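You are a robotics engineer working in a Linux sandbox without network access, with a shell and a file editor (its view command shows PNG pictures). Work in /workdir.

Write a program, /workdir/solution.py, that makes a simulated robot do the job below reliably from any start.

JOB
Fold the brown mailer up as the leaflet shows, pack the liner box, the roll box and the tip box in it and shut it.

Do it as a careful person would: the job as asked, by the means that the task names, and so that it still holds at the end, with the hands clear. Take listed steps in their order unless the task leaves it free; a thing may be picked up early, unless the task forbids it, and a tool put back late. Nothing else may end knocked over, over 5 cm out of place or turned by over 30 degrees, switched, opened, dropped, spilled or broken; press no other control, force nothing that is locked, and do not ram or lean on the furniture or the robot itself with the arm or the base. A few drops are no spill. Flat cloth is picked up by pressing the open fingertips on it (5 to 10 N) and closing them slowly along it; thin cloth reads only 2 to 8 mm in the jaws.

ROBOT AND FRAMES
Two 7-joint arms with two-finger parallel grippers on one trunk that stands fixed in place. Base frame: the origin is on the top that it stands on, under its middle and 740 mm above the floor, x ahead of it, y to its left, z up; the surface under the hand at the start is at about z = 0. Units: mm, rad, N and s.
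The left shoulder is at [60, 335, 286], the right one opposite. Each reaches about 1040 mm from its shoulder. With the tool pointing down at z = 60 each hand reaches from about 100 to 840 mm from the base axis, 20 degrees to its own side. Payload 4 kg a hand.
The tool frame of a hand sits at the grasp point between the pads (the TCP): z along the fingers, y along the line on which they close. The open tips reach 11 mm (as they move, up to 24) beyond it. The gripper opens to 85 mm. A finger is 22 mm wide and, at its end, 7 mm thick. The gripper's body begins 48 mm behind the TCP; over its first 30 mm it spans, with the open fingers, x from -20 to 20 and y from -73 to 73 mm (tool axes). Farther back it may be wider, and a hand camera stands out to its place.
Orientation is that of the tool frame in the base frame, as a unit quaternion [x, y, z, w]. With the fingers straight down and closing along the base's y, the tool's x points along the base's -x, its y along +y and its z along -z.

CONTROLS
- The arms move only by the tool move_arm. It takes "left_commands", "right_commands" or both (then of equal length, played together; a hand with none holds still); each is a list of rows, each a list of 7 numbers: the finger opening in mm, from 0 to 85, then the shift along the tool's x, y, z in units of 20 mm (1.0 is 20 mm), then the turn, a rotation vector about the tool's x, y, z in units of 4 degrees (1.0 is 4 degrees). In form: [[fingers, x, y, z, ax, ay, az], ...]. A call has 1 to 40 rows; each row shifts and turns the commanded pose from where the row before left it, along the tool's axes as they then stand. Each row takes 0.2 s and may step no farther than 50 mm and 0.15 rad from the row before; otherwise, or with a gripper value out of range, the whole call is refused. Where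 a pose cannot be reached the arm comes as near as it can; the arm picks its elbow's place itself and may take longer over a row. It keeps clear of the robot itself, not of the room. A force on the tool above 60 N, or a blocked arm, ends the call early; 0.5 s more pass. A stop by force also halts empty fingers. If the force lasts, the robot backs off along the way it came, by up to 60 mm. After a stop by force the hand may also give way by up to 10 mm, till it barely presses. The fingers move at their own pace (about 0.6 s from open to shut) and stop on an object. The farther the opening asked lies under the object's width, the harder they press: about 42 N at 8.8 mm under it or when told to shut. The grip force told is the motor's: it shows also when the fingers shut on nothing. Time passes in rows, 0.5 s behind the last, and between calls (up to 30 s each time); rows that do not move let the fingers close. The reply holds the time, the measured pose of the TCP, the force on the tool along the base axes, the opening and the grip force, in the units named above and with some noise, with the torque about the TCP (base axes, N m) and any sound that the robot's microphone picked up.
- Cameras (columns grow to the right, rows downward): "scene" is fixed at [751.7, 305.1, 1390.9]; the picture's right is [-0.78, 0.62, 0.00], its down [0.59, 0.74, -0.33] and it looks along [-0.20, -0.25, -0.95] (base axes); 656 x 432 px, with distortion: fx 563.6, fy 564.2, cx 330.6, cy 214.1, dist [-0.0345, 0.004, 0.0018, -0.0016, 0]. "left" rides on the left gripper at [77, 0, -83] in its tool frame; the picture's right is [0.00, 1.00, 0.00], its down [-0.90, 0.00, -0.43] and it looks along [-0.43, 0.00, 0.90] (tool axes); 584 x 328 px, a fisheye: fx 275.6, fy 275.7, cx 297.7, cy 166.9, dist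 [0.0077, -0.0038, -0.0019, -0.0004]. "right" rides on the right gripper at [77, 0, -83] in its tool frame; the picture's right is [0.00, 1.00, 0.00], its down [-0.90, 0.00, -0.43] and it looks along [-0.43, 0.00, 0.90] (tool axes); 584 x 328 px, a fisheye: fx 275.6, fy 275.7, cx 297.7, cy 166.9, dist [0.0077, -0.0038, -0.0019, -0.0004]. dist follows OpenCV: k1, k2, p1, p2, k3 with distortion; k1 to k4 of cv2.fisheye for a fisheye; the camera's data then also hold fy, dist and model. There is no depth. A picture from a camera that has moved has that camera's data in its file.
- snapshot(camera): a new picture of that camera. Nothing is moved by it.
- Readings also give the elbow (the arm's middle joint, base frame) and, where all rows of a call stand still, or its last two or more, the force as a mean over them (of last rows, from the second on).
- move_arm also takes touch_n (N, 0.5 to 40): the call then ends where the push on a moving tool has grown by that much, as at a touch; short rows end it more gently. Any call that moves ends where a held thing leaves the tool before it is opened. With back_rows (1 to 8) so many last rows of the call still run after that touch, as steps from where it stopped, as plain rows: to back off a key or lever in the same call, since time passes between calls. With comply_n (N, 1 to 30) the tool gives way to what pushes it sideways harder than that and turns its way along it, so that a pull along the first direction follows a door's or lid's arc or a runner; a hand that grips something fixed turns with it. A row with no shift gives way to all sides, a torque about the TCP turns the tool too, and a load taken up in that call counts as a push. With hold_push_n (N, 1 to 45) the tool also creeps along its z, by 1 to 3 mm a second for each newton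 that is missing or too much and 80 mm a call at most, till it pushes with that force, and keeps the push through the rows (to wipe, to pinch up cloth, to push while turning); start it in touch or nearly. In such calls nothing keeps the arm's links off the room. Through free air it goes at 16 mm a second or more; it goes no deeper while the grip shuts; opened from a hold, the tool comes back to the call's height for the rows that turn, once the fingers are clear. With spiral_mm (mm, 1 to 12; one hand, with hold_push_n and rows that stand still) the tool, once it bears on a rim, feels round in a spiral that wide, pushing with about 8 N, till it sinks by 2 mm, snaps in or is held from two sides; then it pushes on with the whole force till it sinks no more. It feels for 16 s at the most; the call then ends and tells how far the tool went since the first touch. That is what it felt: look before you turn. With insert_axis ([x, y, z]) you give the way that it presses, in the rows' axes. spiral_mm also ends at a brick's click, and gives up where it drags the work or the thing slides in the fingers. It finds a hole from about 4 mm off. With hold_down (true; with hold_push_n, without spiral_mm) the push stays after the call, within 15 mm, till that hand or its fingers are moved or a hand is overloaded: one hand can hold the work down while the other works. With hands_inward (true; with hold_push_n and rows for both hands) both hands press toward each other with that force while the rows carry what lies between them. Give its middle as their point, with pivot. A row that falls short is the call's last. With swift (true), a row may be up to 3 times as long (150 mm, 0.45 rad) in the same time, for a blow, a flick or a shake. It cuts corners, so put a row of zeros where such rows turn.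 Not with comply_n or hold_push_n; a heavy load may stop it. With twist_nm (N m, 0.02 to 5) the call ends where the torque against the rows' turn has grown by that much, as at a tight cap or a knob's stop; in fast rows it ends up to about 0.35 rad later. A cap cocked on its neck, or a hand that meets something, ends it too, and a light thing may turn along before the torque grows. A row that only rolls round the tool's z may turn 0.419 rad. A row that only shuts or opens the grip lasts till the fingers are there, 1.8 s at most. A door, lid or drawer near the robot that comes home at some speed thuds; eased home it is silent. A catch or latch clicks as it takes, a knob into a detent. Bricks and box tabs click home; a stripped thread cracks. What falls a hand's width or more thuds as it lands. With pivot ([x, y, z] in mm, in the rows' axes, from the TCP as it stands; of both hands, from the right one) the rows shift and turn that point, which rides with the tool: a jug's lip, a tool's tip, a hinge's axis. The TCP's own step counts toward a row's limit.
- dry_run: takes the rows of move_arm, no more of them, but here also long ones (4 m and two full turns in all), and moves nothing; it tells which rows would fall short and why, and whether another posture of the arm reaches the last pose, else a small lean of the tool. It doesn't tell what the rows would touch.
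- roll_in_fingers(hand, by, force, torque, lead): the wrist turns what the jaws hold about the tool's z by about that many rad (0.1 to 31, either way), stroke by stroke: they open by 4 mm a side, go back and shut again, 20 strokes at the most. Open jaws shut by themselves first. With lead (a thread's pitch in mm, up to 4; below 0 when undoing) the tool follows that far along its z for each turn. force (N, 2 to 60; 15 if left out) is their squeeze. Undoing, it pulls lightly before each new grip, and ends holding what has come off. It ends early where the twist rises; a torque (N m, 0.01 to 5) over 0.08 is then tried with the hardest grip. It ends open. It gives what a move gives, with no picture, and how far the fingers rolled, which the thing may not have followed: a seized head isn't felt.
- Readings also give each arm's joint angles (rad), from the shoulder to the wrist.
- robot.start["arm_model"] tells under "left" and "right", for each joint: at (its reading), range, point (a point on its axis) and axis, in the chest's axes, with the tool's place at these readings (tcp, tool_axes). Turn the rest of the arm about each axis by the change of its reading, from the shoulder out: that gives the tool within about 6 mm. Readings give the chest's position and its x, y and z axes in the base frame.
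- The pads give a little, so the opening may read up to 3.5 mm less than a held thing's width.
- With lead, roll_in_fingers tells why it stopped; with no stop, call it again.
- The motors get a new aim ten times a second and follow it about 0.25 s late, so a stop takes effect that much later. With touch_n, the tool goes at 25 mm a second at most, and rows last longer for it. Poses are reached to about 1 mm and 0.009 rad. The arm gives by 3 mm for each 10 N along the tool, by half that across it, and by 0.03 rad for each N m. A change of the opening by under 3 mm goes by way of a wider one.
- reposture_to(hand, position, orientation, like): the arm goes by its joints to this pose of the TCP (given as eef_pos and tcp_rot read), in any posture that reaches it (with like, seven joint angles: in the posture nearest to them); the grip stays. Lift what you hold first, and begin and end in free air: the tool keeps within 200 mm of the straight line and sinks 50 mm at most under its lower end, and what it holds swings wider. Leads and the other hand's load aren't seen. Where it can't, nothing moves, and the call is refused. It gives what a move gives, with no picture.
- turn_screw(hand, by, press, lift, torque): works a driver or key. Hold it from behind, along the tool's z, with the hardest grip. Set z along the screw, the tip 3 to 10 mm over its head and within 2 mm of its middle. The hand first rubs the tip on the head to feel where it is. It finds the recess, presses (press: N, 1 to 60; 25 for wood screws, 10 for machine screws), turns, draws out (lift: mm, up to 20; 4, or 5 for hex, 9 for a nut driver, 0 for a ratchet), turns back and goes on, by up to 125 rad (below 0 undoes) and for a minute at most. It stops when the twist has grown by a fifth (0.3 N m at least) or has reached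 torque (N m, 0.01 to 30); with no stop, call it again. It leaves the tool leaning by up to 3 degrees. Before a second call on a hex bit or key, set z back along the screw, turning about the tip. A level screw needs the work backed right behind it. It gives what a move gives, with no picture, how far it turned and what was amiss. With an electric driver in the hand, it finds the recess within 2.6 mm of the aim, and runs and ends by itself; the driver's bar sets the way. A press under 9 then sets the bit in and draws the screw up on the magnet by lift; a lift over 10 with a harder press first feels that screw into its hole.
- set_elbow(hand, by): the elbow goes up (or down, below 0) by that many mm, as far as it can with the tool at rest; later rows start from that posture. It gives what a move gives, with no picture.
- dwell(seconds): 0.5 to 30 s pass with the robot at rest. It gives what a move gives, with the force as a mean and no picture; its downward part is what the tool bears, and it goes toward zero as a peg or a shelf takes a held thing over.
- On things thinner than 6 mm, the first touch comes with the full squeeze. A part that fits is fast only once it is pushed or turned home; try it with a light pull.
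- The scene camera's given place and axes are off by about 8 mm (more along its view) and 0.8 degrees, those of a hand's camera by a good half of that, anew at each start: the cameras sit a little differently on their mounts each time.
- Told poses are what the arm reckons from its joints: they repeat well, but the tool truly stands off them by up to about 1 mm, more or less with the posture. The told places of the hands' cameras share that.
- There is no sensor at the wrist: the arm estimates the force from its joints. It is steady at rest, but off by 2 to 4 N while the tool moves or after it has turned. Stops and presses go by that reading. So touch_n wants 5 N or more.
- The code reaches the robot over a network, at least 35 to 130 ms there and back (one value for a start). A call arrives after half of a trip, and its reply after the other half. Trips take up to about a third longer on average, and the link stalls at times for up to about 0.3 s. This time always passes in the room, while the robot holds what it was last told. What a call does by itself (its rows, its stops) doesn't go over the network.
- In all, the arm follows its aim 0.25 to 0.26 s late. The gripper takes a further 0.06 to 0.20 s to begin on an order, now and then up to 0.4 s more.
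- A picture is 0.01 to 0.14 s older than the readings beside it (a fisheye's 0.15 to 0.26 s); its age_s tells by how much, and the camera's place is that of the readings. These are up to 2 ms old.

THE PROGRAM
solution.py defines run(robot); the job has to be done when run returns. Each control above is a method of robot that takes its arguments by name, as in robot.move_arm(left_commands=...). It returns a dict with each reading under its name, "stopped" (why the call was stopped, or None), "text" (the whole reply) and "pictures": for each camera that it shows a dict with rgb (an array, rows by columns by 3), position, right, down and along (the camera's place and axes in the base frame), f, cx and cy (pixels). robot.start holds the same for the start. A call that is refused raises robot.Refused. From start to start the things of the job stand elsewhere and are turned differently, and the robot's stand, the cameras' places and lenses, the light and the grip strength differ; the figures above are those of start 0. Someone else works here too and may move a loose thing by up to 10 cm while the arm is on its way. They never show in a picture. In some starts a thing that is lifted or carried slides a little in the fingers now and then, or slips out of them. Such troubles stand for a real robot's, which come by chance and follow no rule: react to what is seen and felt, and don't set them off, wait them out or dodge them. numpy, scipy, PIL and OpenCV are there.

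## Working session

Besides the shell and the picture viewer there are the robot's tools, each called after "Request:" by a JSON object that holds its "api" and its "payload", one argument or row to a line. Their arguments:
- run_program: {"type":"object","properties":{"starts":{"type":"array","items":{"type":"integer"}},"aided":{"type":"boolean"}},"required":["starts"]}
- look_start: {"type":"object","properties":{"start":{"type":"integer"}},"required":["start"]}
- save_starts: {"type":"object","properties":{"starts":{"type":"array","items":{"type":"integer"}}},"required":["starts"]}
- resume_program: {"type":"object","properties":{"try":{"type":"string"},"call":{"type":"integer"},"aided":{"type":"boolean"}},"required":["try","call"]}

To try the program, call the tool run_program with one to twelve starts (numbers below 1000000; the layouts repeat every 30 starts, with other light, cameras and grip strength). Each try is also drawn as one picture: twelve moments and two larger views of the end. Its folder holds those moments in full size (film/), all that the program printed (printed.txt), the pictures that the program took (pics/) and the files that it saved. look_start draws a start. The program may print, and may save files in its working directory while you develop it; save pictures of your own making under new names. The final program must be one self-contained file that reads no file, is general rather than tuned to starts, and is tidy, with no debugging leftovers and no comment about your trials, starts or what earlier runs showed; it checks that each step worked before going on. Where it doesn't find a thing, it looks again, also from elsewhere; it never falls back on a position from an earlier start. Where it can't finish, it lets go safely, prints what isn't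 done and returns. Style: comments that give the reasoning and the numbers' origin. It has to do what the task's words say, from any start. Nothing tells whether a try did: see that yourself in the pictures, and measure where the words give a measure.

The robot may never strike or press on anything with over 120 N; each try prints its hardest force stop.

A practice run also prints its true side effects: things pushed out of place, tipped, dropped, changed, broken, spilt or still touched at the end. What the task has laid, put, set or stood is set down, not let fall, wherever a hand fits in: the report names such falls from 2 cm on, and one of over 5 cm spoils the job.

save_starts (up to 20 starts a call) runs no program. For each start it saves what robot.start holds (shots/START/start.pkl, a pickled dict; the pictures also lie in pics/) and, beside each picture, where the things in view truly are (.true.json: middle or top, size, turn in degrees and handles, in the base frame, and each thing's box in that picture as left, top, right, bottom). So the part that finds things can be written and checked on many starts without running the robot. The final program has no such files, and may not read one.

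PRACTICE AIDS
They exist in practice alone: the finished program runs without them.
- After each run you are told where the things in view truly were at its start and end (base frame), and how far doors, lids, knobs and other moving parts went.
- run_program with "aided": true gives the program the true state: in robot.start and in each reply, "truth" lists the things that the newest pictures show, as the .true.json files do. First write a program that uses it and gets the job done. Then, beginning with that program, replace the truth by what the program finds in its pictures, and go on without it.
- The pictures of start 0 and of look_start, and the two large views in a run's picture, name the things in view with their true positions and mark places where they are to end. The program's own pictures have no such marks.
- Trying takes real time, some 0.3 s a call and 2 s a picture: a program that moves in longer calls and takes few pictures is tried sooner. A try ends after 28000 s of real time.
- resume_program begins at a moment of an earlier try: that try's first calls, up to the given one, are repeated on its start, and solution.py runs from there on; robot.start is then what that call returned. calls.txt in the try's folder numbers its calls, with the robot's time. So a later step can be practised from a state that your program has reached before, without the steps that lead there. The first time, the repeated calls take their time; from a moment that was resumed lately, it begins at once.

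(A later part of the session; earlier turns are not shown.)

```bash
cd /workdir; cat stages.py
```

```text
exec(open('/workdir/lib1.py').read())
def turn27(g):
    frame_from_truth(g); c0,y0=g.o.copy(),g.yaw
    P=lambda s,x,z:at((s*x,134.5,z),down(90+90*s)); Z=-1.8
    travel(g,200,right=P(1,165,10),left=P(-1,165,10))
    g.play(right=[P(1,165,Z),P(1,124,Z)],left=[P(-1,165,Z),P(-1,124,Z)],step=8)
    for k in range(3):
        path={'left':[],'right':[]}
        for u in np.linspace(k/3,(k+1)/3,7)[1:]:
            c=c0+(V(335,0,0)-c0)*u; W=Rz(y0+(-90-y0)*u)
            for h,s in(('right',1),('left',-1)):
                p,R,_=P(s,124,Z); path[h].append((g.W.T@(c+W@p-g.o),g.W.T@W@R,0))
        g.play(**path)
    g.setframe((335,0),-90)
    g.play(right=[P(1,135,Z),P(1,135,60)],left=[P(-1,135,Z),P(-1,135,60)],step=15); refit(g)
def front(g):
    Hd=low((-10,12,6),lean(10,42,180)); X=-30
    travel(g,80,right=Hd,left=at((X,-139,6),down(90),0,(11,0,0)))
    press(g,'right',40)
    feel(g,'left',(0,0,-12)); z=g.cmd('left')[0][2]-24.2; g.play(left=[shift(g.cmd('left'),0,0,.3)],quiet=True)
    feel(g,'left',(0,16,0)); y=g.cmd('left')[0][1]+11; print('edge',y,z)
    def A(a,r,ln,n): return at((X,y+71-r*cosd(a)+n*sind(a),z+1.5+r*sind(a)+n*cosd(a)),lean(0,-ln,90),0,(11,0,0))
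    g.play(left=[A(0,60,0,-1.2)]*3,step=3)
    g.play(left=[A(a,60+a/60,0,-1.2) for a in range(4,29,8)]); g.play(left=[A(a,60+a/60,0,-1.2) for a in range(36,61,8)])
    g.play(left=[A(60,80,0,-1.2),A(40,90,8,0),A(8,85,15,0)],step=15)
    g.play(left=[A(20,58,15,-1.5)]+[A(a,55,15,-1.5) for a in range(30,146,12)]+[A(145,55,15,-1.5)]*3,step=15)
    g.wait(30)
    g.play(left=[A(a,55,15,-1.5) for a in range(135,50,-12)]+[A(60,100,15,0)],step=20)
    g.play(right=[shift(g.cmd('right'),0,20,70)]); refit(g)
def tip(g,h):
    p,R=g.meas(h); return p+R[:,2]*tipz(g.last[h+'_finger_gap'])
def back(g):
    n=unit([.316,.949,0]); E=V(103,232.7,0); R=down(71.6)
    travel(g,130,left=low((45,-20,6),lean(-10,-15,-90)),right=at(E+9*n+V(0,0,6),R,0,(-11,0,0)))
    press(g,'left',40); joints(g)
    feel(g,'right',(0,0,-12)); g.play(right=[shift(g.cmd('right'),0,0,.3)],quiet=True)
    feel(g,'right',-16*n); e=g.cmd('right')[0]-V(0,0,24.2)-11*n; print('edge',e)
    def A(a,pre): return at(V(e[0],e[1]-102.6,e[2]+1.2)+Rx(a)@(V(0,102.6,-1.2)-pre*n),R,0,(-11,0,0))
    g.play(right=[A(0,8)]*3,step=3)
    g.play(right=[A(a,8) for a in range(3,22,6)]); g.play(right=[A(a,8) for a in range(27,46,6)])
    B=lambda x,y,z,ax,ay:at((x,y,z),lean(ax,ay,90),0,(-11,0,0))
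    g.play(right=[A(45,-10),B(106,248,35,10,12),B(106,245,12,18,22)],step=15); g.snap('scene'); print(g.state())
    def C(r,a,x,ax,ay): return B(x,59+r*cosd(a),1.5+r*sind(a),ax,ay)
    g.play(right=[C(170,6,106,18,22),C(165,15,106,18,24),C(162,28,106,18,28)],step=15)
    g.play(right=[C(158,40,106,18,32),C(152,52,106,18,37)],step=15); g.snap('scene'); print(g.state()); joints(g)
    back2(g)
def back2(g):
    B=lambda x,y,z,ax,ay:at((x,y,z),lean(ax,ay,90),0,(-11,0,0))
    g.play(right=[B(50,152,118,10,37)],step=15)
    g.play(right=[B(45,141,70,10,37),B(45,126,32,10,37)],step=10)
    D=lambda a,r=55,ln=32:B(45,59+r*cosd(a)+1.5*sind(a),r*sind(a)+1.5-1.5*cosd(a),10,ln)
    g.play(right=[D(35,62,37),D(48,58,37),D(62,55,37)],step=10)
    g.play(right=[D(a) for a in range(76,125,12)],step=15)
    g.play(right=[D(136),D(147),D(147),D(147)],step=15); g.snap('scene'); print(g.state())
    g.wait(30)
    g.play(right=[D(a) for a in range(135,70,-12)]+[shift(D(75),0,50,30)],step=20)
    g.play(left=[shift(g.cmd('left'),0,0,100)]); refit(g); g.snap('scene'); print(g.state())
HAND={1:'right',-1:'left'}
def corners(R): return np.array([(x,y,z) for x in(-11,11) for y,z in((7,0),(-7,0),(12,-5),(-12,-5))])@R.T
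def earpose(s,t,a,R,wall=85,r=42,z=22):
    W=Rx(t*wall)@Ry(-s*a); P=V(s*95,t*59,1.5)+W@V(s*r,t*z,-1.5); n=W@V(0,0,-1)
    return at(P-n*(corners(R)@n).min(),R)
def hold(g,s,n=30):
    h=HAND[-s]; travel(g,130,**{h:at((-s*36,0,7),down(-90))}); press(g,h,n)
def ears(g,s,top=152,t_hold=30):
    h=HAND[s]
    for t,leans in((-1,[(8,0)]*2+[(12,0)]*7),(1,[(38,8),(38,5),(35,0),(25,0),(15,-3),(15,-5),(15,-8),(15,-10),(15,-10)])):
        P=[earpose(s,t,a,lean(s*l[0],l[1],-90),wall=80 if a<0 else 85) for a,l in zip((-15,0,25,50,80,110,135,top,top),leans)]
        out=shift(P[0],s*45,0,10)
        g.play(**{h:route(g,h,out,110)+[P[0]]},quiet=True)
        g.play(**{h:P[1:5]},step=15); g.play(**{h:P[5:]},step=15)
        if t_hold: g.wait(t_hold)
        g.play(**{h:P[6:3:-1]+[shift(P[4],s*25,0,0),shift(P[4],s*35,0,70)]},step=25)
def release(g,h): g.play(**{h:[shift(g.cmd(h),0,0,15)]},quiet=True); g.sync(h); g.play(**{h:[up(g.cmd(h),130)]})
def SP(s,x,z,tilt,gap=0):
    "outer corner of the inner finger at (x,z)"
    return at((s*x,0,z),lean(s*tilt,0,-90),gap,(0,s*(gap/2+7),0))
def AB(s,A,B):
    d=V(*A)-V(*B); gap=float(np.linalg.norm(d)); m=(V(*A)+V(*B))/2
    return at((s*m[0],0,m[1]),lean(s*np.degrees(np.arctan2(-d[1],d[0])),0,-90),gap)
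def side1(g,s):
    h=HAND[s]; P=lambda *a:SP(s,*a)
    travel(g,110,**{h:P(256,6,0)})
    feel(g,h,(0,0,-12)); z=g.cmd(h)[0][2]-24.2; g.play(**{h:[shift(g.cmd(h),0,0,.3)]},quiet=True)
    feel(g,h,(-s*16,0,0)); x=s*g.cmd(h)[0][0]-7; print('edge',x,z)
    def A(a,r,n=-1.2): return P(x-73+r*cosd(a)-n*sind(a),z+1.5+r*sind(a)+n*cosd(a),0)
    g.play(**{h:[A(0,65)]*3},step=3)
    g.play(**{h:[A(a,65) for a in range(4,29,8)]}); g.play(**{h:[A(a,65) for a in range(36,69,8)]})
    g.play(**{h:[A(68,85),P(240,70,10),P(262,30,25),P(260,8,35)]},step=15); g.snap('scene'); print(g.state())
    g.play(**{h:[P(200,11,35),P(185,20,35)]},step=15)
    C=lambda a,r:P(98.3+r*cosd(a),1.5+r*sind(a),35)
    g.play(**{h:[C(25,90),C(38,92),C(50,95)]},step=15)
    g.play(**{h:[C(62,98),C(74,102),C(85,105)]},step=15); g.snap('scene'); print(g.state())
def side2(g,s):
    h=HAND[s]; P=lambda *a:SP(s,*a)
    g.play(**{h:[P(107,106,35,x) for x in range(10,71,10)]+[P(107,106,35,70)]*2})
    g.play(**{h:[P(90,110,35,70),P(72,110,35,70),AB(s,(117,65),(60,105))]},step=10); g.snap('scene'); print(g.state())
    g.play(**{h:[AB(s,(112,58),(53,92)),AB(s,(107,52),(49,79)),AB(s,(104,46),(49,66))]}); g.snap('scene'); print(g.state())
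    g.play(**{h:[AB(s,(102,42),(53,55)),AB(s,(101,38),(60,45)),AB(s,(101,35),(69,38))]}); g.snap('scene'); print(g.state())
    g.play(**{h:[AB(s,(100.5,33),(78,33)),AB(s,(100.5,32),(84,32)),AB(s,(100.5,32),(84,32))]})
    g.play(**{h:[AB(s,(98,32),(92,32))]*4})
    g.play(**{h:[AB(s,(110,32),(80,32))]*3})
    g.play(**{h:[AB(s,(110,110),(80,110))]}); g.snap('scene'); print(g.state())
def look(g): g.snap('scene'); print(g.state())
def front(g,top=155):
    Hd=low((-10,12,6),lean(10,42,180)); X=-30
    travel(g,80,right=Hd,left=at((X,-139,6),down(90),0,(11,0,0)))
    press(g,'right',40)
    feel(g,'left',(0,0,-12)); z=g.cmd('left')[0][2]-24.2; g.play(left=[shift(g.cmd('left'),0,0,.3)],quiet=True)
    feel(g,'left',(0,16,0)); y=g.cmd('left')[0][1]+11; print('edge',y,z)
    def A(a,r,ln,n,dy=0): return at((X,y+dy+71-r*cosd(a)+n*sind(a),z+1.5+r*sind(a)+n*cosd(a)),lean(0,-ln,90),0,(11,0,0))
    g.play(left=[A(0,60,0,-1.2)]*3,step=3)
    dy=tip(g,'left')[1]+11-y-1
    g.play(left=[A(a,60+a/60,0,-1.2) for a in range(4,61,8)])
    g.play(left=[A(60,80,0,-1.2),A(40,90,8,0),A(8,85,15,0)],step=15)
    g.play(left=[A(20,58,15,-1.5,dy)]+[A(a,55,15,-1.5,dy) for a in range(30,top,12)]+[A(top,55,15,-1.5,dy)]*3,step=15)
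    g.wait(30)
    g.play(left=[A(a,55,15,-1.5,dy) for a in range(top-10,50,-12)]+[A(60,100,15,0)],step=20)
    g.play(right=[shift(g.cmd('right'),0,20,70)]); refit(g)
def back2(g,top=160):
    B=lambda x,y,z,ax,ay:at((x,y,z),lean(ax,ay,90),0,(-11,0,0))
    g.play(right=[B(106,152,119,-8,37),B(50,152,118,-8,37)],step=15)
    g.play(right=[B(45,141,70,10,37),B(45,130,28,10,37),B(45,124,17,10,37)],step=10)
    D=lambda a,r=55,ln=32:B(45,59+r*cosd(a)+1.5*sind(a),r*sind(a)+1.5-1.5*cosd(a),10,ln)
    g.play(right=[D(24,62,37),D(35,61,37),D(48,58,37),D(62,55,37)],step=10)
    g.play(right=[D(a) for a in range(76,137,12)],step=15)
    g.play(right=[D(147),D(top),D(top),D(top)],step=15); look(g)
    g.wait(30)
    g.play(right=[D(a) for a in range(top-10,70,-12)]+[shift(D(75),0,50,30)],step=20)
    g.play(left=[shift(g.cmd('left'),0,0,100)]); refit(g); look(g)
def hold(g,s,n=40):
    h=HAND[-s]; travel(g,130,**{h:at((-s*37,0,7),lean(-s*1,0,-90))}); press(g,h,n)
def earposes(s,t,top=153):
    L=[(0,4),(0,4),(3,3),(6,0),(10,0),(12,0),(12,0),(12,0)] if t<0 else [(52,4),(52,2),(48,0),(40,0),(22,-3),(15,-5),(15,-8),(15,-10)]
    return [earpose(s,t,a,lean(s*l[0],l[1],-90),wall=78 if a<0 else 86,z=26) for a,l in zip((-15,0,25,50,80,110,135,top),L)]
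def ears(g,s):
    h=HAND[s]
    for t in(-1,1):
        P=earposes(s,t)
        out=shift(P[0],s*45,0,10) if t>0 else P[0]
        g.play(**{h:route(g,h,out,110)+[P[0]]},quiet=True)
        g.play(**{h:P[1:5]},step=15); g.play(**{h:P[5:]+P[-1:]},step=15)
        g.wait(30)
        g.play(**{h:P[6:3:-1]+[shift(P[4],s*25,0,0),shift(P[4],s*35,0,70)]},step=25)
def nudge(g,s):
    h=HAND[s]; N=lambda b,x=70:at((s*x,59+215*cosd(b),215*sind(b)),down(-90),0,(11,0,0))
    g.play(**{h:route(g,h,shift(N(33),s*150,0,0),130)+[N(33)]},quiet=True)
    g.play(**{h:[N(b) for b in range(39,82,7)]},step=15); look(g)
    g.play(**{h:[N(66),shift(N(66),0,0,80),shift(N(66),s*80,-150,80)]}); look(g)
    F=lambda y,z=50:at((s*70,y,z),lean(s*5,-3,-90),0,(-11,0,0))
    travel(g,110,**{h:F(-100)}); g.play(**{h:[F(-60)]*2},step=10)
    g.play(**{h:[F(-80),F(-80,110)]},step=10); look(g)
def back(g):
    n=unit([.316,.949,0]); E=V(103,232.7,0); R=down(71.6)
    travel(g,130,left=low((45,-20,6),lean(-10,-15,-90)),right=at(E+9*n+V(0,0,6),R,0,(-11,0,0)))
    press(g,'left',40)
    feel(g,'right',(0,0,-12)); g.play(right=[shift(g.cmd('right'),0,0,.3)],quiet=True)
    feel(g,'right',-16*n); e=g.cmd('right')[0]-V(0,0,24.2)-11*n; print('edge',e)
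    def A(a,pre): return at(V(e[0],e[1]-102.6,e[2]+1.2)+Rx(a)@(V(0,102.6,-1.2)-pre*n),R,0,(-11,0,0))
    g.play(right=[A(0,8)]*3,step=3,quiet=True)
    g.play(right=[A(a,8) for a in range(3,46,6)])
    B=lambda x,y,z,ax,ay:at((x,y,z),lean(ax,ay,90),0,(-11,0,0))
    g.play(right=[A(45,-10),B(106,248,35,10,12),B(106,245,12,18,22)],step=15)
    def C(r,a,x,ax,ay): return B(x,59+r*cosd(a),1.5+r*sind(a),ax,ay)
    g.play(right=[C(170,6,106,18,22),C(165,15,106,18,24),C(162,28,106,18,28),C(158,40,106,18,32),C(152,52,106,18,37)],step=15)
    back2(g)
def earposes(s,t,top=153):
    if t<0: L=[(-45,42,28,0,4),(-20,42,28,0,4),(0,42,28,0,4),(25,42,28,3,3),(50,42,28,6,0),(80,42,28,8,0),(110,42,28,10,0),(135,42,28,10,0),(top,42,28,10,0)]
    else: L=[(-40,52,30,28,-5),(-20,52,30,28,-8),(0,52,30,28,-12),(25,50,30,27,-15),(50,47,30,22,-15),(80,44,28,16,-12),(110,42,28,12,-10),(135,42,28,10,-10),(top,42,28,10,-12)]
    return [earpose(s,t,a,lean(s*ax,ay,90-90*s),wall=82 if a<-30 else 87,r=r,z=z) for a,r,z,ax,ay in L]
def ears(g,s,holds=(30,30)):
    h=HAND[s]
    for t,w in zip((-1,1),holds):
        P=earposes(s,t)
        out=shift(P[0],s*45,0,10) if t>0 else P[0]
        g.play(**{h:route(g,h,out,110)+[P[0]]},quiet=True); joints(g)
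        g.play(**{h:P[1:5]},step=15); g.play(**{h:P[5:]+P[-1:]},step=15)
        g.dwell(w)
        g.play(**{h:P[7:4:-1]+[shift(P[5],s*25,0,0),shift(P[5],s*45,0,70)]},step=25)
def nudge(g,s):
    h=HAND[s]; N=lambda b,x=70:at((s*x,59+215*cosd(b),215*sind(b)),down(-90),0,(11,0,0))
    g.play(**{h:route(g,h,shift(N(33),s*150,0,0),130)+[N(33)]},quiet=True)
    g.play(**{h:[N(b) for b in range(39,82,7)]},step=15); look(g)
    g.play(**{h:[N(60),shift(N(60),0,0,100),shift(N(60),s*80,-150,100)]},quiet=True); look(g)
    F=lambda y,z=50:at((s*75,y,z),lean(s*8,-3,-90),0,(-11,0,0))
    travel(g,110,**{h:F(-100)}); g.play(**{h:[F(-60)]*2},step=10)
    g.play(**{h:[F(-80),F(-80,110)]},step=10); look(g)
def side1(g,s):
    h=HAND[s]; P=lambda *a:SP(s,*a)
    travel(g,110,**{h:P(256,6,0)})
    feel(g,h,(0,0,-12)); z=g.cmd(h)[0][2]-24.2; g.play(**{h:[shift(g.cmd(h),0,0,.3)]},quiet=True)
    feel(g,h,(-s*16,0,0)); x=s*g.cmd(h)[0][0]-7; print('edge',x,z)
    def A(a,r,n=-1.2): return P(x-73+r*cosd(a)-n*sind(a),z+1.5+r*sind(a)+n*cosd(a),0)
    g.play(**{h:[A(0,66)]*3},step=3,quiet=True)
    g.play(**{h:[A(a,66) for a in range(4,69,8)]})
    g.play(**{h:[A(68,85),P(240,70,5),P(258,30,12),P(255,10,15)]},step=15)
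    g.play(**{h:[P(230,12,15),P(215,24,20),P(200,36,24),P(186,48,28)]},step=15)
    C=lambda a,r,l=35:P(98.3+r*cosd(a),1.5+r*sind(a),l)
    g.play(**{h:[C(38,100,32),C(50,100)]},step=15)
    g.play(**{h:[C(62,100),C(74,102),C(85,105)]},step=15); look(g)
def side2(g,s):
    h=HAND[s]; P=lambda *a:SP(s,*a)
    g.play(**{h:[P(107,106,35,x) for x in range(10,71,10)]+[P(107,106,35,70)]*2},quiet=True)
    g.play(**{h:[P(90,110,35,70),P(72,110,35,70),AB(s,(117,65),(60,105))]},step=10); look(g)
    g.play(**{h:[AB(s,(112,58),(53,92)),AB(s,(107,52),(49,79)),AB(s,(104,46),(49,66))]}); look(g)
    g.play(**{h:[AB(s,(102,42),(53,55)),AB(s,(101,38),(60,45)),AB(s,(101,35),(69,38))]}); look(g)
    g.play(**{h:[AB(s,(100.5,33),(78,33)),AB(s,(100.5,32),(84,32)),AB(s,(100.5,32),(84,32))]})
    g.play(**{h:[AB(s,(98,32),(92,32))]*4}); look(g)
    g.play(**{h:[AB(s,(110,32),(80,32))]*3})
    g.play(**{h:[AB(s,(110,110),(80,110))]}); look(g)
_play=Rig.play
def play(s,*a,**k):
    r=_play(s,*a,**k)
    if r['stopped'] and 'touch_n' not in k and 'held thing' not in r['stopped']: raise RuntimeError(r['stopped'])
    return r
Rig.play=play
def earposes(s,t,top=153):
    az=90-90*s
    if t<0:
        S=[at((s*135,y,32),lean(0,4,az)) for y in(-114,-92)]
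        L=[(0,42,30,0,4),(25,42,30,3,3),(50,42,30,6,0),(80,42,30,8,0),(110,42,30,10,0),(135,42,30,10,0),(top,42,30,10,3)]
    else:
        S=[at((s*149,y,33),lean(s*31,-14,az)) for y in(112,92)]
        L=[(0,52,30,30,-12),(25,50,30,27,-10),(50,47,30,21,-9),(80,44,30,15,-9),(110,42,30,12,-7),(135,42,30,10,-7),(top,42,30,10,-10)]
    return S+[earpose(s,t,a,lean(s*ax,ay,az),wall=87,r=r,z=z) for a,r,z,ax,ay in L]
def earposes(s,t,top=153):
    az=90-90*s
    if t<0:
        S=[at((s*138,y,27),lean(-s*9,-10,az)) for y in(-114,-92)]
        L=[(0,44,26,-7,-10),(25,44,26,-2,-10),(50,43,27,3,-7),(80,42,30,8,-2),(110,42,30,10,2),(135,42,30,10,4),(top,42,30,10,5)]
    else:
        S=[at((s*149,y,30),lean(s*31,-12,az)) for y in(112,92)]
        L=[(0,52,27,30,-9),(25,50,27,27,-8),(50,47,28,22,-9),(80,44,30,15,-9),(110,42,30,12,-7),(135,42,30,10,-7),(top,42,30,10,-10)]
    return S+[earpose(s,t,a,lean(s*ax,ay,az),wall=87,r=r,z=z) for a,r,z,ax,ay in L]
def earposes(s,t,top=153):
    if t<0:
        az=-90
        S=[at((s*140,y,11),lean(-s*10,-13,az)) for y in(-114,-92)]
        L=[(0,48,12,-9,-13),(25,48,15,-3,-13),(50,46,24,4,-10),(80,42,28,10,-3),(110,42,28,12,2),(135,42,28,12,4),(top,42,28,12,5)]
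    else:
        az=90-90*s
        S=[at((s*146,y,22),lean(s*32,-10,az)) for y in(112,92)]
        L=[(0,50,20,31,-7),(25,50,23,28,-7),(50,47,28,22,-9),(80,44,30,15,-9),(110,42,30,12,-7),(135,42,30,10,-7),(top,42,30,10,-10)]
    return S+[earpose(s,t,a,lean(s*ax,ay,az),wall=89 if a<30 else 87,r=r,z=z) for a,r,z,ax,ay in L]
def ears(g,s,holds=(30,30)):
    h=HAND[s]
    for t,w in zip((1,-1),holds):
        P=earposes(s,t)
        out=shift(P[0],s*45,0,10) if t>0 else P[0]
        g.play(**{h:route(g,h,out,110)+[P[0]]},quiet=True)
        g.play(**{h:P[1:5]},step=10); g.play(**{h:P[5:]+P[-1:]},step=15)
        g.dwell(w)
        g.play(**{h:P[7:4:-1]+[shift(P[5],s*25,0,0),shift(P[5],s*45,0,70)]},step=25)
def hold(g,s,n=40):
    h=HAND[-s]; travel(g,130,**{h:low((-s*37,-3,6),lean(-s*1,-17,-90))}); press(g,h,n)
def nudge(g,s,top=116):
    h=HAND[s]; N=lambda b,x=70:at((s*x,59+215*cosd(b),215*sind(b)),down(-90),0,(11,0,0))
    L=lambda b,x=70:at((s*x,56.5+150*cosd(b)+1.5*sind(b),72.5+150*sind(b)),down(-90),0,(11,0,0))
    g.play(**{h:route(g,h,shift(N(33),s*150,0,0),130)+[N(33)]},quiet=True)
    g.play(**{h:[N(b) for b in range(39,82,7)]+[L(90),L(100),L(108),L(top),L(top)]},step=15); look(g)
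    g.play(**{h:[L(100),L(85),L(65),shift(L(65),0,0,70),shift(L(65),s*130,-100,70)]},quiet=True); look(g)
    F=lambda y,z=50:at((s*75,y,z),lean(s*8,-3,-90),0,(-11,0,0))
    travel(g,110,**{h:F(-100)}); g.play(**{h:[F(-60)]*2},step=10,quiet=True)
    g.play(**{h:[F(-80),F(-80,110)]},step=10); look(g)
def SP(s,x,z,tilt,gap=0,y=-6):
    return at((s*x,y,z),lean(s*tilt,0,-90),gap,(0,s*(gap/2+7),0))
def AB(s,A,B,y=-6):
    d=V(*A)-V(*B); gap=float(np.linalg.norm(d)); m=(V(*A)+V(*B))/2
    return at((s*m[0],y,m[1]),lean(s*np.degrees(np.arctan2(-d[1],d[0])),0,-90),gap)
def side2(g,s):
    h=HAND[s]; P=lambda *a:SP(s,*a)
    g.play(**{h:[P(107,106,35,x) for x in range(10,71,10)]+[P(107,106,35,70)]*2},quiet=True)
    g.play(**{h:[P(90,110,35,70),P(72,110,35,70),AB(s,(117,65),(60,105))]},step=10)
    g.play(**{h:[AB(s,(112,58),(53,92)),AB(s,(107,52),(49,79)),AB(s,(104,46),(49,66)),AB(s,(102,42),(53,55)),AB(s,(101,38),(60,45)),AB(s,(101,35),(69,38))]})
    g.play(**{h:[AB(s,(100.5,33),(78,33)),AB(s,(100.5,32),(84,32)),AB(s,(100.5,32),(84,32))]+[AB(s,(100,32),(89,32))]*3}); look(g)
def side3(g,s):
    h=HAND[s]; Q=lambda y,z,t,gap=7:at((s*95,y,z),lean(0,-t,-90),gap)
    g.play(**{h:[Q(8,28,10,11),Q(20,20,20,11),Q(20,20,20,7),Q(20,20,20,7)]})
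    for z in(10,6,2): g.play(**{h:[Q(20,z,20)]*3},step=3)
    g.wait(3); look(g)
    g.play(**{h:[Q(20,14,20),Q(20,20,20,30),Q(20,20,20,30)]})
    g.play(**{h:[Q(-6,110,0,30)]}); look(g)
def full(g,**kw):
    "play, and go on to the last pose if only the grip's watch stopped it"
    for k in range(3):
        g.play(**kw)
        if not g.last['stopped']: return
        kw={a:(b[-1:]*2 if a in H else b) for a,b in kw.items()}
def wallpose(s,y,z,t,gap=7): return at((s*95,y,z),lean(0,-t,-90),gap)
def side3(g,s):
    h=HAND[s]; Q=lambda *a:wallpose(s,*a)
    full(g,**{h:[Q(-6,32,0,7)]*2+[Q(8,26,10,7),Q(20,18,20,7),Q(20,18,20,7)]})
    press(g,h,35); look(g)
def thing(g,name):
    for c in(None,'scene','left','right'):
        if c: g.snap(c)
        T={t['name']:t for t in g.last['truth']}
        if name in T: t=T[name]; return g.W.T@(V(*t['centre'])-g.o),t['yaw']-g.yaw,t['size']
def pick(g,h,name,az0):
    c,yaw,size=thing(g,name); w=size[1]
    az=az0+(yaw-az0+90)%180-90
    P=lambda z,gap:(V(c[0],c[1],z+tipz(w)),down(az),gap)
    travel(g,150,**{h:P(30,w+24)}); joints(g)
    g.play(**{h:[P(5,w+24)]},step=10,quiet=True); g.play(**{h:[P(5,w-6)]*4}); g.play(**{h:[P(120,w-6)]}); return w
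def place(g,h,w,x,y,z,tilt,az):
    R=lean(tilt,0,az); P=lambda dz,gap:(V(x,y,z+5+dz)-R[:,2]*tipz(w),R,gap)
    travel(g,150,**{h:P(100,w-6)}); g.play(**{h:[P(12,w-6)]},step=15,quiet=True)
    feel(g,h,(0,0,-16),5); p=g.cmd(h)
    full(g,**{h:[(p[0],p[1],w+6)]*3}); full(g,**{h:[(p[0]-R[:,2]*110,p[1],w+6)]},step=20)
def openlid(g,h):
    L=lambda b:at((0,59+105*cosd(b),72.5+105*sind(b)),lean(0,-5,-90),0,(-11,0,0))
    travel(g,200,**{h:shift(L(90),0,-35,0)}); g.play(**{h:[L(b) for b in range(90,44,-9)]},step=20); look(g)
    g.play(**{h:[L(60),L(80),shift(L(90),0,-30,0)]},step=25); look(g)
def wingpose(s,phi,beta,R,l=35,w=38):
    u=V(0,-sind(beta),cosd(beta)); n=V(0,-cosd(beta),-sind(beta)); X=V(s,0,0)
    m=X*sind(phi)-n*cosd(phi); P=V(s*87,59,72.5)+l*u+w*(X*cosd(phi)+n*sind(phi))+1.5*m
    return at(P-m*(corners(R)@m).min(),R)
WING=[(-25,-15,32,22),(0,-5,32,15),(20,5,32,10),(45,5,32,5),(70,0,32,0),(95,-5,32,-8),(120,-10,28,-16),(140,-15,20,-20),(155,-20,14,-20),(165,-22,10,-20)]
def wingposes(s): return [wingpose(s,p,b,lean(s*ax,ay,-90)) for p,b,ax,ay in WING]
def rimpose(s,z=82): return at((s*103,-20,z),lean(s*22,-15,90-90*s))
def lidpts(e,t,a,b):
    u=V(-cosd(e),sind(e)); n=V(sind(e),cosd(e)); v=V(-cosd(e-t),sind(e-t)); m=V(sind(e-t),cosd(e-t)); T=V(59,72.5)+114.5*u
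    return T-a*u+1.5*n,T+b*v+1.5*m
def apose(e,a,lam,gap,X=10):
    A=lidpts(e,0,a,0)[0]; m=A-gap/2*V(cosd(lam),sind(lam)); return at((X,*m),lean(0,-lam,0),gap)
def vpose(e,t,a,b,X=10):
    A,B=lidpts(e,t,a,b); d=A-B; return apose(e,a,np.degrees(np.arctan2(d[1],d[0])),float(np.linalg.norm(d)),X)
def tuckpose(e,t,gap,b=25,X=30):
    v=V(-cosd(e-t),sind(e-t)); P=V(59,72.5)+114.5*V(-cosd(e),sind(e))+b*v; R=lean(0,e-t-90,0)
    return (V(X,*P)-24*R[:,2],R,gap)
WING=[(-25,-15,32,26),(0,-5,32,22),(20,5,32,14),(45,5,34,5),(70,0,35,0),(95,-5,34,-8),(120,-10,28,-16),(140,-15,20,-20),(155,-20,14,-20),(165,-22,10,-20)]
def rimhold(g,s,n=25):
    h=HAND[s]; travel(g,130,**{h:rimpose(s)}); press(g,h,n)
def wing(g,s):
    h=HAND[s]; P=wingposes(s); out=shift(P[0],s*75,0,0)
    g.play(**{h:route(g,h,shift(out,0,-130,0),130)+[out,P[0]]},quiet=True)
    g.play(**{h:P[1:4]},step=10); g.play(**{h:P[4:7]},step=10); g.play(**{h:P[7:]+P[-1:]},step=10); look(g)
    g.wait(10)
    g.play(**{h:P[8:4:-1]+[shift(P[5],s*25,0,0),shift(P[5],s*50,-50,30)]},step=20); look(g)
def tuck(g,h):
    P=tuckpose(98,0,85); g.play(**{h:route(g,h,shift(P,0,0,70),300)+[P]},quiet=True)
    full(g,**{h:[tuckpose(98,0,w) for w in(60,40,20,8,0,0)]}); look(g)
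    full(g,**{h:[tuckpose(e,t,0) for e,t in((104,12),(110,25),(116,38))]},step=10)
    full(g,**{h:[tuckpose(e,t,0) for e,t in((122,52),(128,68),(133,84),(135,100),(135,100))]},step=10); look(g)
    g.wait(10)
    full(g,**{h:[tuckpose(e,t,0) for e,t in((130,85),(118,70),(104,58))]},step=15)
    full(g,**{h:[tuckpose(104,58,w) for w in(10,25,40)]+[tuckpose(104,58,40,85)]},step=20); look(g)
def shut(g,h):
    P=[apose(e,a,l,w) for e,a,l,w in((112,12,-15,85),(100,16,-15,85),(85,20,-15,85),(70,20,-15,85),(55,18,-22,85),(46,15,-25,80),(46,15,-25,58))]
    g.play(**{h:route(g,h,shift(P[0],0,0,80),270)+P[:1]},quiet=True)
    full(g,**{h:P[1:5]},step=15); full(g,**{h:P[5:]+P[-1:]},step=15); look(g)
    for q in((45,55,15,48),(44,70,22,48),(42,85,32,48),(40,100,40,47),(38,113,46,46),(33,113,46,46),(27,110,48,46)):
        full(g,**{h:[vpose(*q)]*2},step=10)
    look(g)
    full(g,**{h:[apose(27,48,28,w) for w in(65,80)]})
    full(g,**{h:[apose(20,30,15,85),apose(10,25,5,85)]},step=10); look(g)
    g.wait(3)
    full(g,**{h:[shift(apose(10,25,5,85),0,0,70)]},step=15); look(g)
    T=lambda z:at((10,-35,z),lean(0,-5,0))
    g.play(**{h:[T(135)]*3+[T(100),T(82)]},step=10); look(g); press(g,h,15); look(g); g.wait(10)
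    release(g,h); look(g); g.wait(5)
def pick(g,h,name,az0,zg=4):
    c,yaw,size=thing(g,name); w=size[1]
    az=az0+(yaw-az0+90)%180-90
    P=lambda z,gap:(V(c[0],c[1],z+tipz(w)),down(az),gap)
    if c[1]>0: travel(g,160,**{h:(V(260,-40,160),down(-90),w+24)})
    travel(g,160,**{h:P(30,w+24)}); joints(g)
    g.play(**{h:[P(zg,w+24)]},step=10,quiet=True); g.play(**{h:[P(zg,w-6)]*4}); g.play(**{h:[P(130,w-6)]})
    if c[1]>0: travel(g,160,**{h:(V(260,-40,160),down(-90),w-6)})
    return w
def place(g,h,w,x,y,z,tilt,az,zg=4):
    R=lean(tilt,0,az); P=lambda dz,gap,dy=0:(V(x,y+dy,z+zg+dz)-R[:,2]*tipz(w),R,gap)
    travel(g,160,**{h:P(100,w-6,-50)}); g.play(**{h:[P(85,w-6),P(12,w-6)]},step=15)
    feel(g,h,(0,0,-16),5); p=g.cmd(h)
    full(g,**{h:[(p[0],p[1],w+6)]*3}); full(g,**{h:[(p[0]-R[:,2]*85,p[1],w+6),(p[0]-R[:,2]*110-V(0,50,0),p[1],w+6)]},step=20)
    print('   ',[(t['name'],g.W.T@(V(*t['centre'])-g.o),t['yaw']-g.yaw,t['tilt']) for t in g.last['truth'] if t['name'].endswith('box')])
def play(s,*a,**k):
    r=_play(s,*a,**k)
    if r['stopped'] and 'touch_n' not in k and 'held thing' not in r['stopped']: raise RuntimeError(r['stopped'])
    if 'out of reach' in r['text']: joints(s); raise RuntimeError('reach')
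    return r
Rig.play=play
def rimpose(s,z=82): return at((s*103,-35,z),lean(s*22,-3,90-90*s))
def pinchpose(s,z=48,gap=5): return at((s*94.7,-22,z),lean(0,-22,-90),gap)
def pinchhold(g,s,n=20):
    h=HAND[s]; travel(g,130,**{h:shift(pinchpose(s,85,28),0,-10,0)})
    g.play(**{h:[pinchpose(s,48,28)]},step=15,quiet=True); g.play(**{h:[pinchpose(s,48,3)]*3}); press(g,h,n)
def unpinch(g,s):
    h=HAND[s]; p=g.cmd(h); full(g,**{h:[(p[0],p[1],28)]*3}); g.sync(h); full(g,**{h:[shift(pinchpose(s,100,28),0,-20,0)]})
def tuckpose(e,t,gap,b=25,X=45):
    v=V(-cosd(e-t),sind(e-t)); P=V(59,72.5)+114.5*V(-cosd(e),sind(e))+b*v; R=lean(0,e-t-90,0)
    return (V(X,*P)-24*R[:,2],R,gap)
def apose(e,a,lam,gap,X=25):
    A=lidpts(e,0,a,0)[0]; m=A-gap/2*V(cosd(lam),sind(lam)); return at((X,*m),lean(0,-lam,0),gap)
def vpose(e,t,a,b,X=25):
    A,B=lidpts(e,t,a,b); d=A-B; return apose(e,a,np.degrees(np.arctan2(d[1],d[0])),float(np.linalg.norm(d)),X)
WING=[(-25,-12,22,14),(0,-8,22,12),(20,-3,22,10),(45,-3,22,5),(70,-5,22,0),(95,-8,22,-4),(120,-12,20,-10),(140,-15,16,-14),(155,-18,12,-15),(163,-19,10,-15)]
def wingposes(s): return [wingpose(s,p,b,lean(s*ax,ay,-90),62,45) for p,b,ax,ay in WING]
def shut(g,h):
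    P=[apose(e,a,l,w) for e,a,l,w in((112,12,-15,85),(100,16,-15,85),(85,20,-15,85),(70,20,-15,85),(55,18,-22,85),(46,15,-25,80),(46,15,-25,58))]
    g.play(**{h:route(g,h,shift(P[0],0,0,80),270)+P[:1]},quiet=True)
    full(g,**{h:P[1:]+P[-1:]},step=15)
    full(g,**{h:[vpose(*q) for q in((45,55,15,48),(44,70,22,48),(42,85,32,48),(40,100,40,47),(38,113,46,46),(38,113,46,46))]},step=6)
    full(g,**{h:[vpose(*q) for q in((33,113,46,46),(28,112,46,43))]},step=4)
    full(g,**{h:[vpose(24,106,46,34),apose(21,46,5,60)]},step=6)
    full(g,**{h:[apose(14,45,-8,70)]},step=6)
    full(g,**{h:[apose(7,40,-10,70)]},step=6); look(g)
    full(g,**{h:[apose(2,40,-10,70)]},step=3); look(g)
    full(g,**{h:[apose(-1,40,-10,70)]},step=3); look(g); g.wait(3)
    full(g,**{h:[apose(14,40,-10,70)]},step=6); look(g); g.wait(5)
    full(g,**{h:[apose(0,40,-10,70)]},step=6); press(g,h,10); look(g); g.wait(15)
    release(g,h); look(g); g.wait(5)
WING=[(-25,-13,32,24,28,40),(0,-7,32,20,28,40),(20,-3,32,14,28,40),(45,-3,34,6,32,40),(65,-4,33,0,46,43),(85,-6,28,-2,58,45),(105,-9,24,-6,58,45),(125,-12,20,-11,58,45),(145,-15,15,-14,58,45),(163,-17,10,-15,58,45)]
def wingposes(s): return [wingpose(s,p,b,lean(s*ax,ay,-90),l,w) for p,b,ax,ay,l,w in WING]
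def wing(g,s):
    h=HAND[s]; P=wingposes(s); out=shift(P[0],s*75,0,0)
    g.play(**{h:route(g,h,shift(out,0,-130,0),130)+[out,P[0]]},quiet=True)
    g.play(**{h:P[1:4]},step=8); g.play(**{h:P[4:6]},step=10); g.play(**{h:P[6:8]},step=10); g.play(**{h:P[8:]+P[-1:]},step=10)
    g.wait(10)
    g.play(**{h:P[8:4:-1]+[shift(P[5],s*25,0,0),shift(P[5],s*50,-50,30)]},step=20); look(g)
    if g.ang['LLW' if s<0 else 'RLW']<80: raise RuntimeError('wing')
WING=[(-25,22,22),(0,22,22),(20,22,18),(45,22,10),(70,22,2),(95,22,-4),(120,20,-9),(140,16,-12),(160,10,-13)]
def wingposes(s): return [wingpose(s,p,-13,lean(s*ax,ay,-90),60,45) for p,ax,ay in WING]
def tuckpose(e,t,gap,b=16,s=1):
    v=V(-cosd(e-t),sind(e-t)); P=V(58.5,72.5)+114.5*V(-cosd(e),sind(e))+b*v; R=lean(0,e-t-90,90-90*s)
    return (V(s*32,*P)-24*R[:,2],R,gap)
def lidhold(g,s,n=16):
    h=HAND[s]; P=tuckpose(103,0,85,s=s); g.play(**{h:route(g,h,tuckpose(103,0,85,85,s),300)+[P]},quiet=True)
    full(g,**{h:[tuckpose(103,0,w,s=s) for w in(60,40,20,8,0,0)]})
    g.play(**{h:[g.cmd(h)]*6},hold_push_n=n,hold_down=True)
def lidfree(g,s):
    h=HAND[s]; full(g,**{h:[tuckpose(103,0,0,s=s)]+[tuckpose(103,0,w,s=s) for w in(15,40)]}); g.sync(h)
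    full(g,**{h:[tuckpose(103,0,40,90,s),(V(s*220,-20,300),lean(0,0,90-90*s),0)]})
def wing(g,s):
    h=HAND[s]; P=wingposes(s); out=shift(P[0],s*75,0,0)
    g.play(**{h:route(g,h,shift(out,0,-130,0),160)+[out,P[0]]},quiet=True)
    g.play(**{h:P[1:4]},step=10); g.play(**{h:P[4:7]},step=12); g.play(**{h:P[7:]+P[-1:]},step=12)
    g.wait(10)
    g.play(**{h:P[7:3:-1]+[shift(P[4],s*25,0,0),shift(P[4],s*70,-50,30)]},step=20); look(g)
def tuck(g,h):
    full(g,**{h:[tuckpose(e,t,0) for e,t in((103,0),(105,12),(110,25),(116,38))]},step=10)
    full(g,**{h:[tuckpose(e,t,0) for e,t in((122,52),(128,68),(133,84),(135,100),(135,100))]},step=10)
    g.wait(10)
    full(g,**{h:[tuckpose(e,t,0) for e,t in((130,85),(118,70),(104,58))]},step=15)
    full(g,**{h:[tuckpose(104,58,w) for w in(10,25,40)]+[tuckpose(104,58,40,85)]},step=20); look(g)
```

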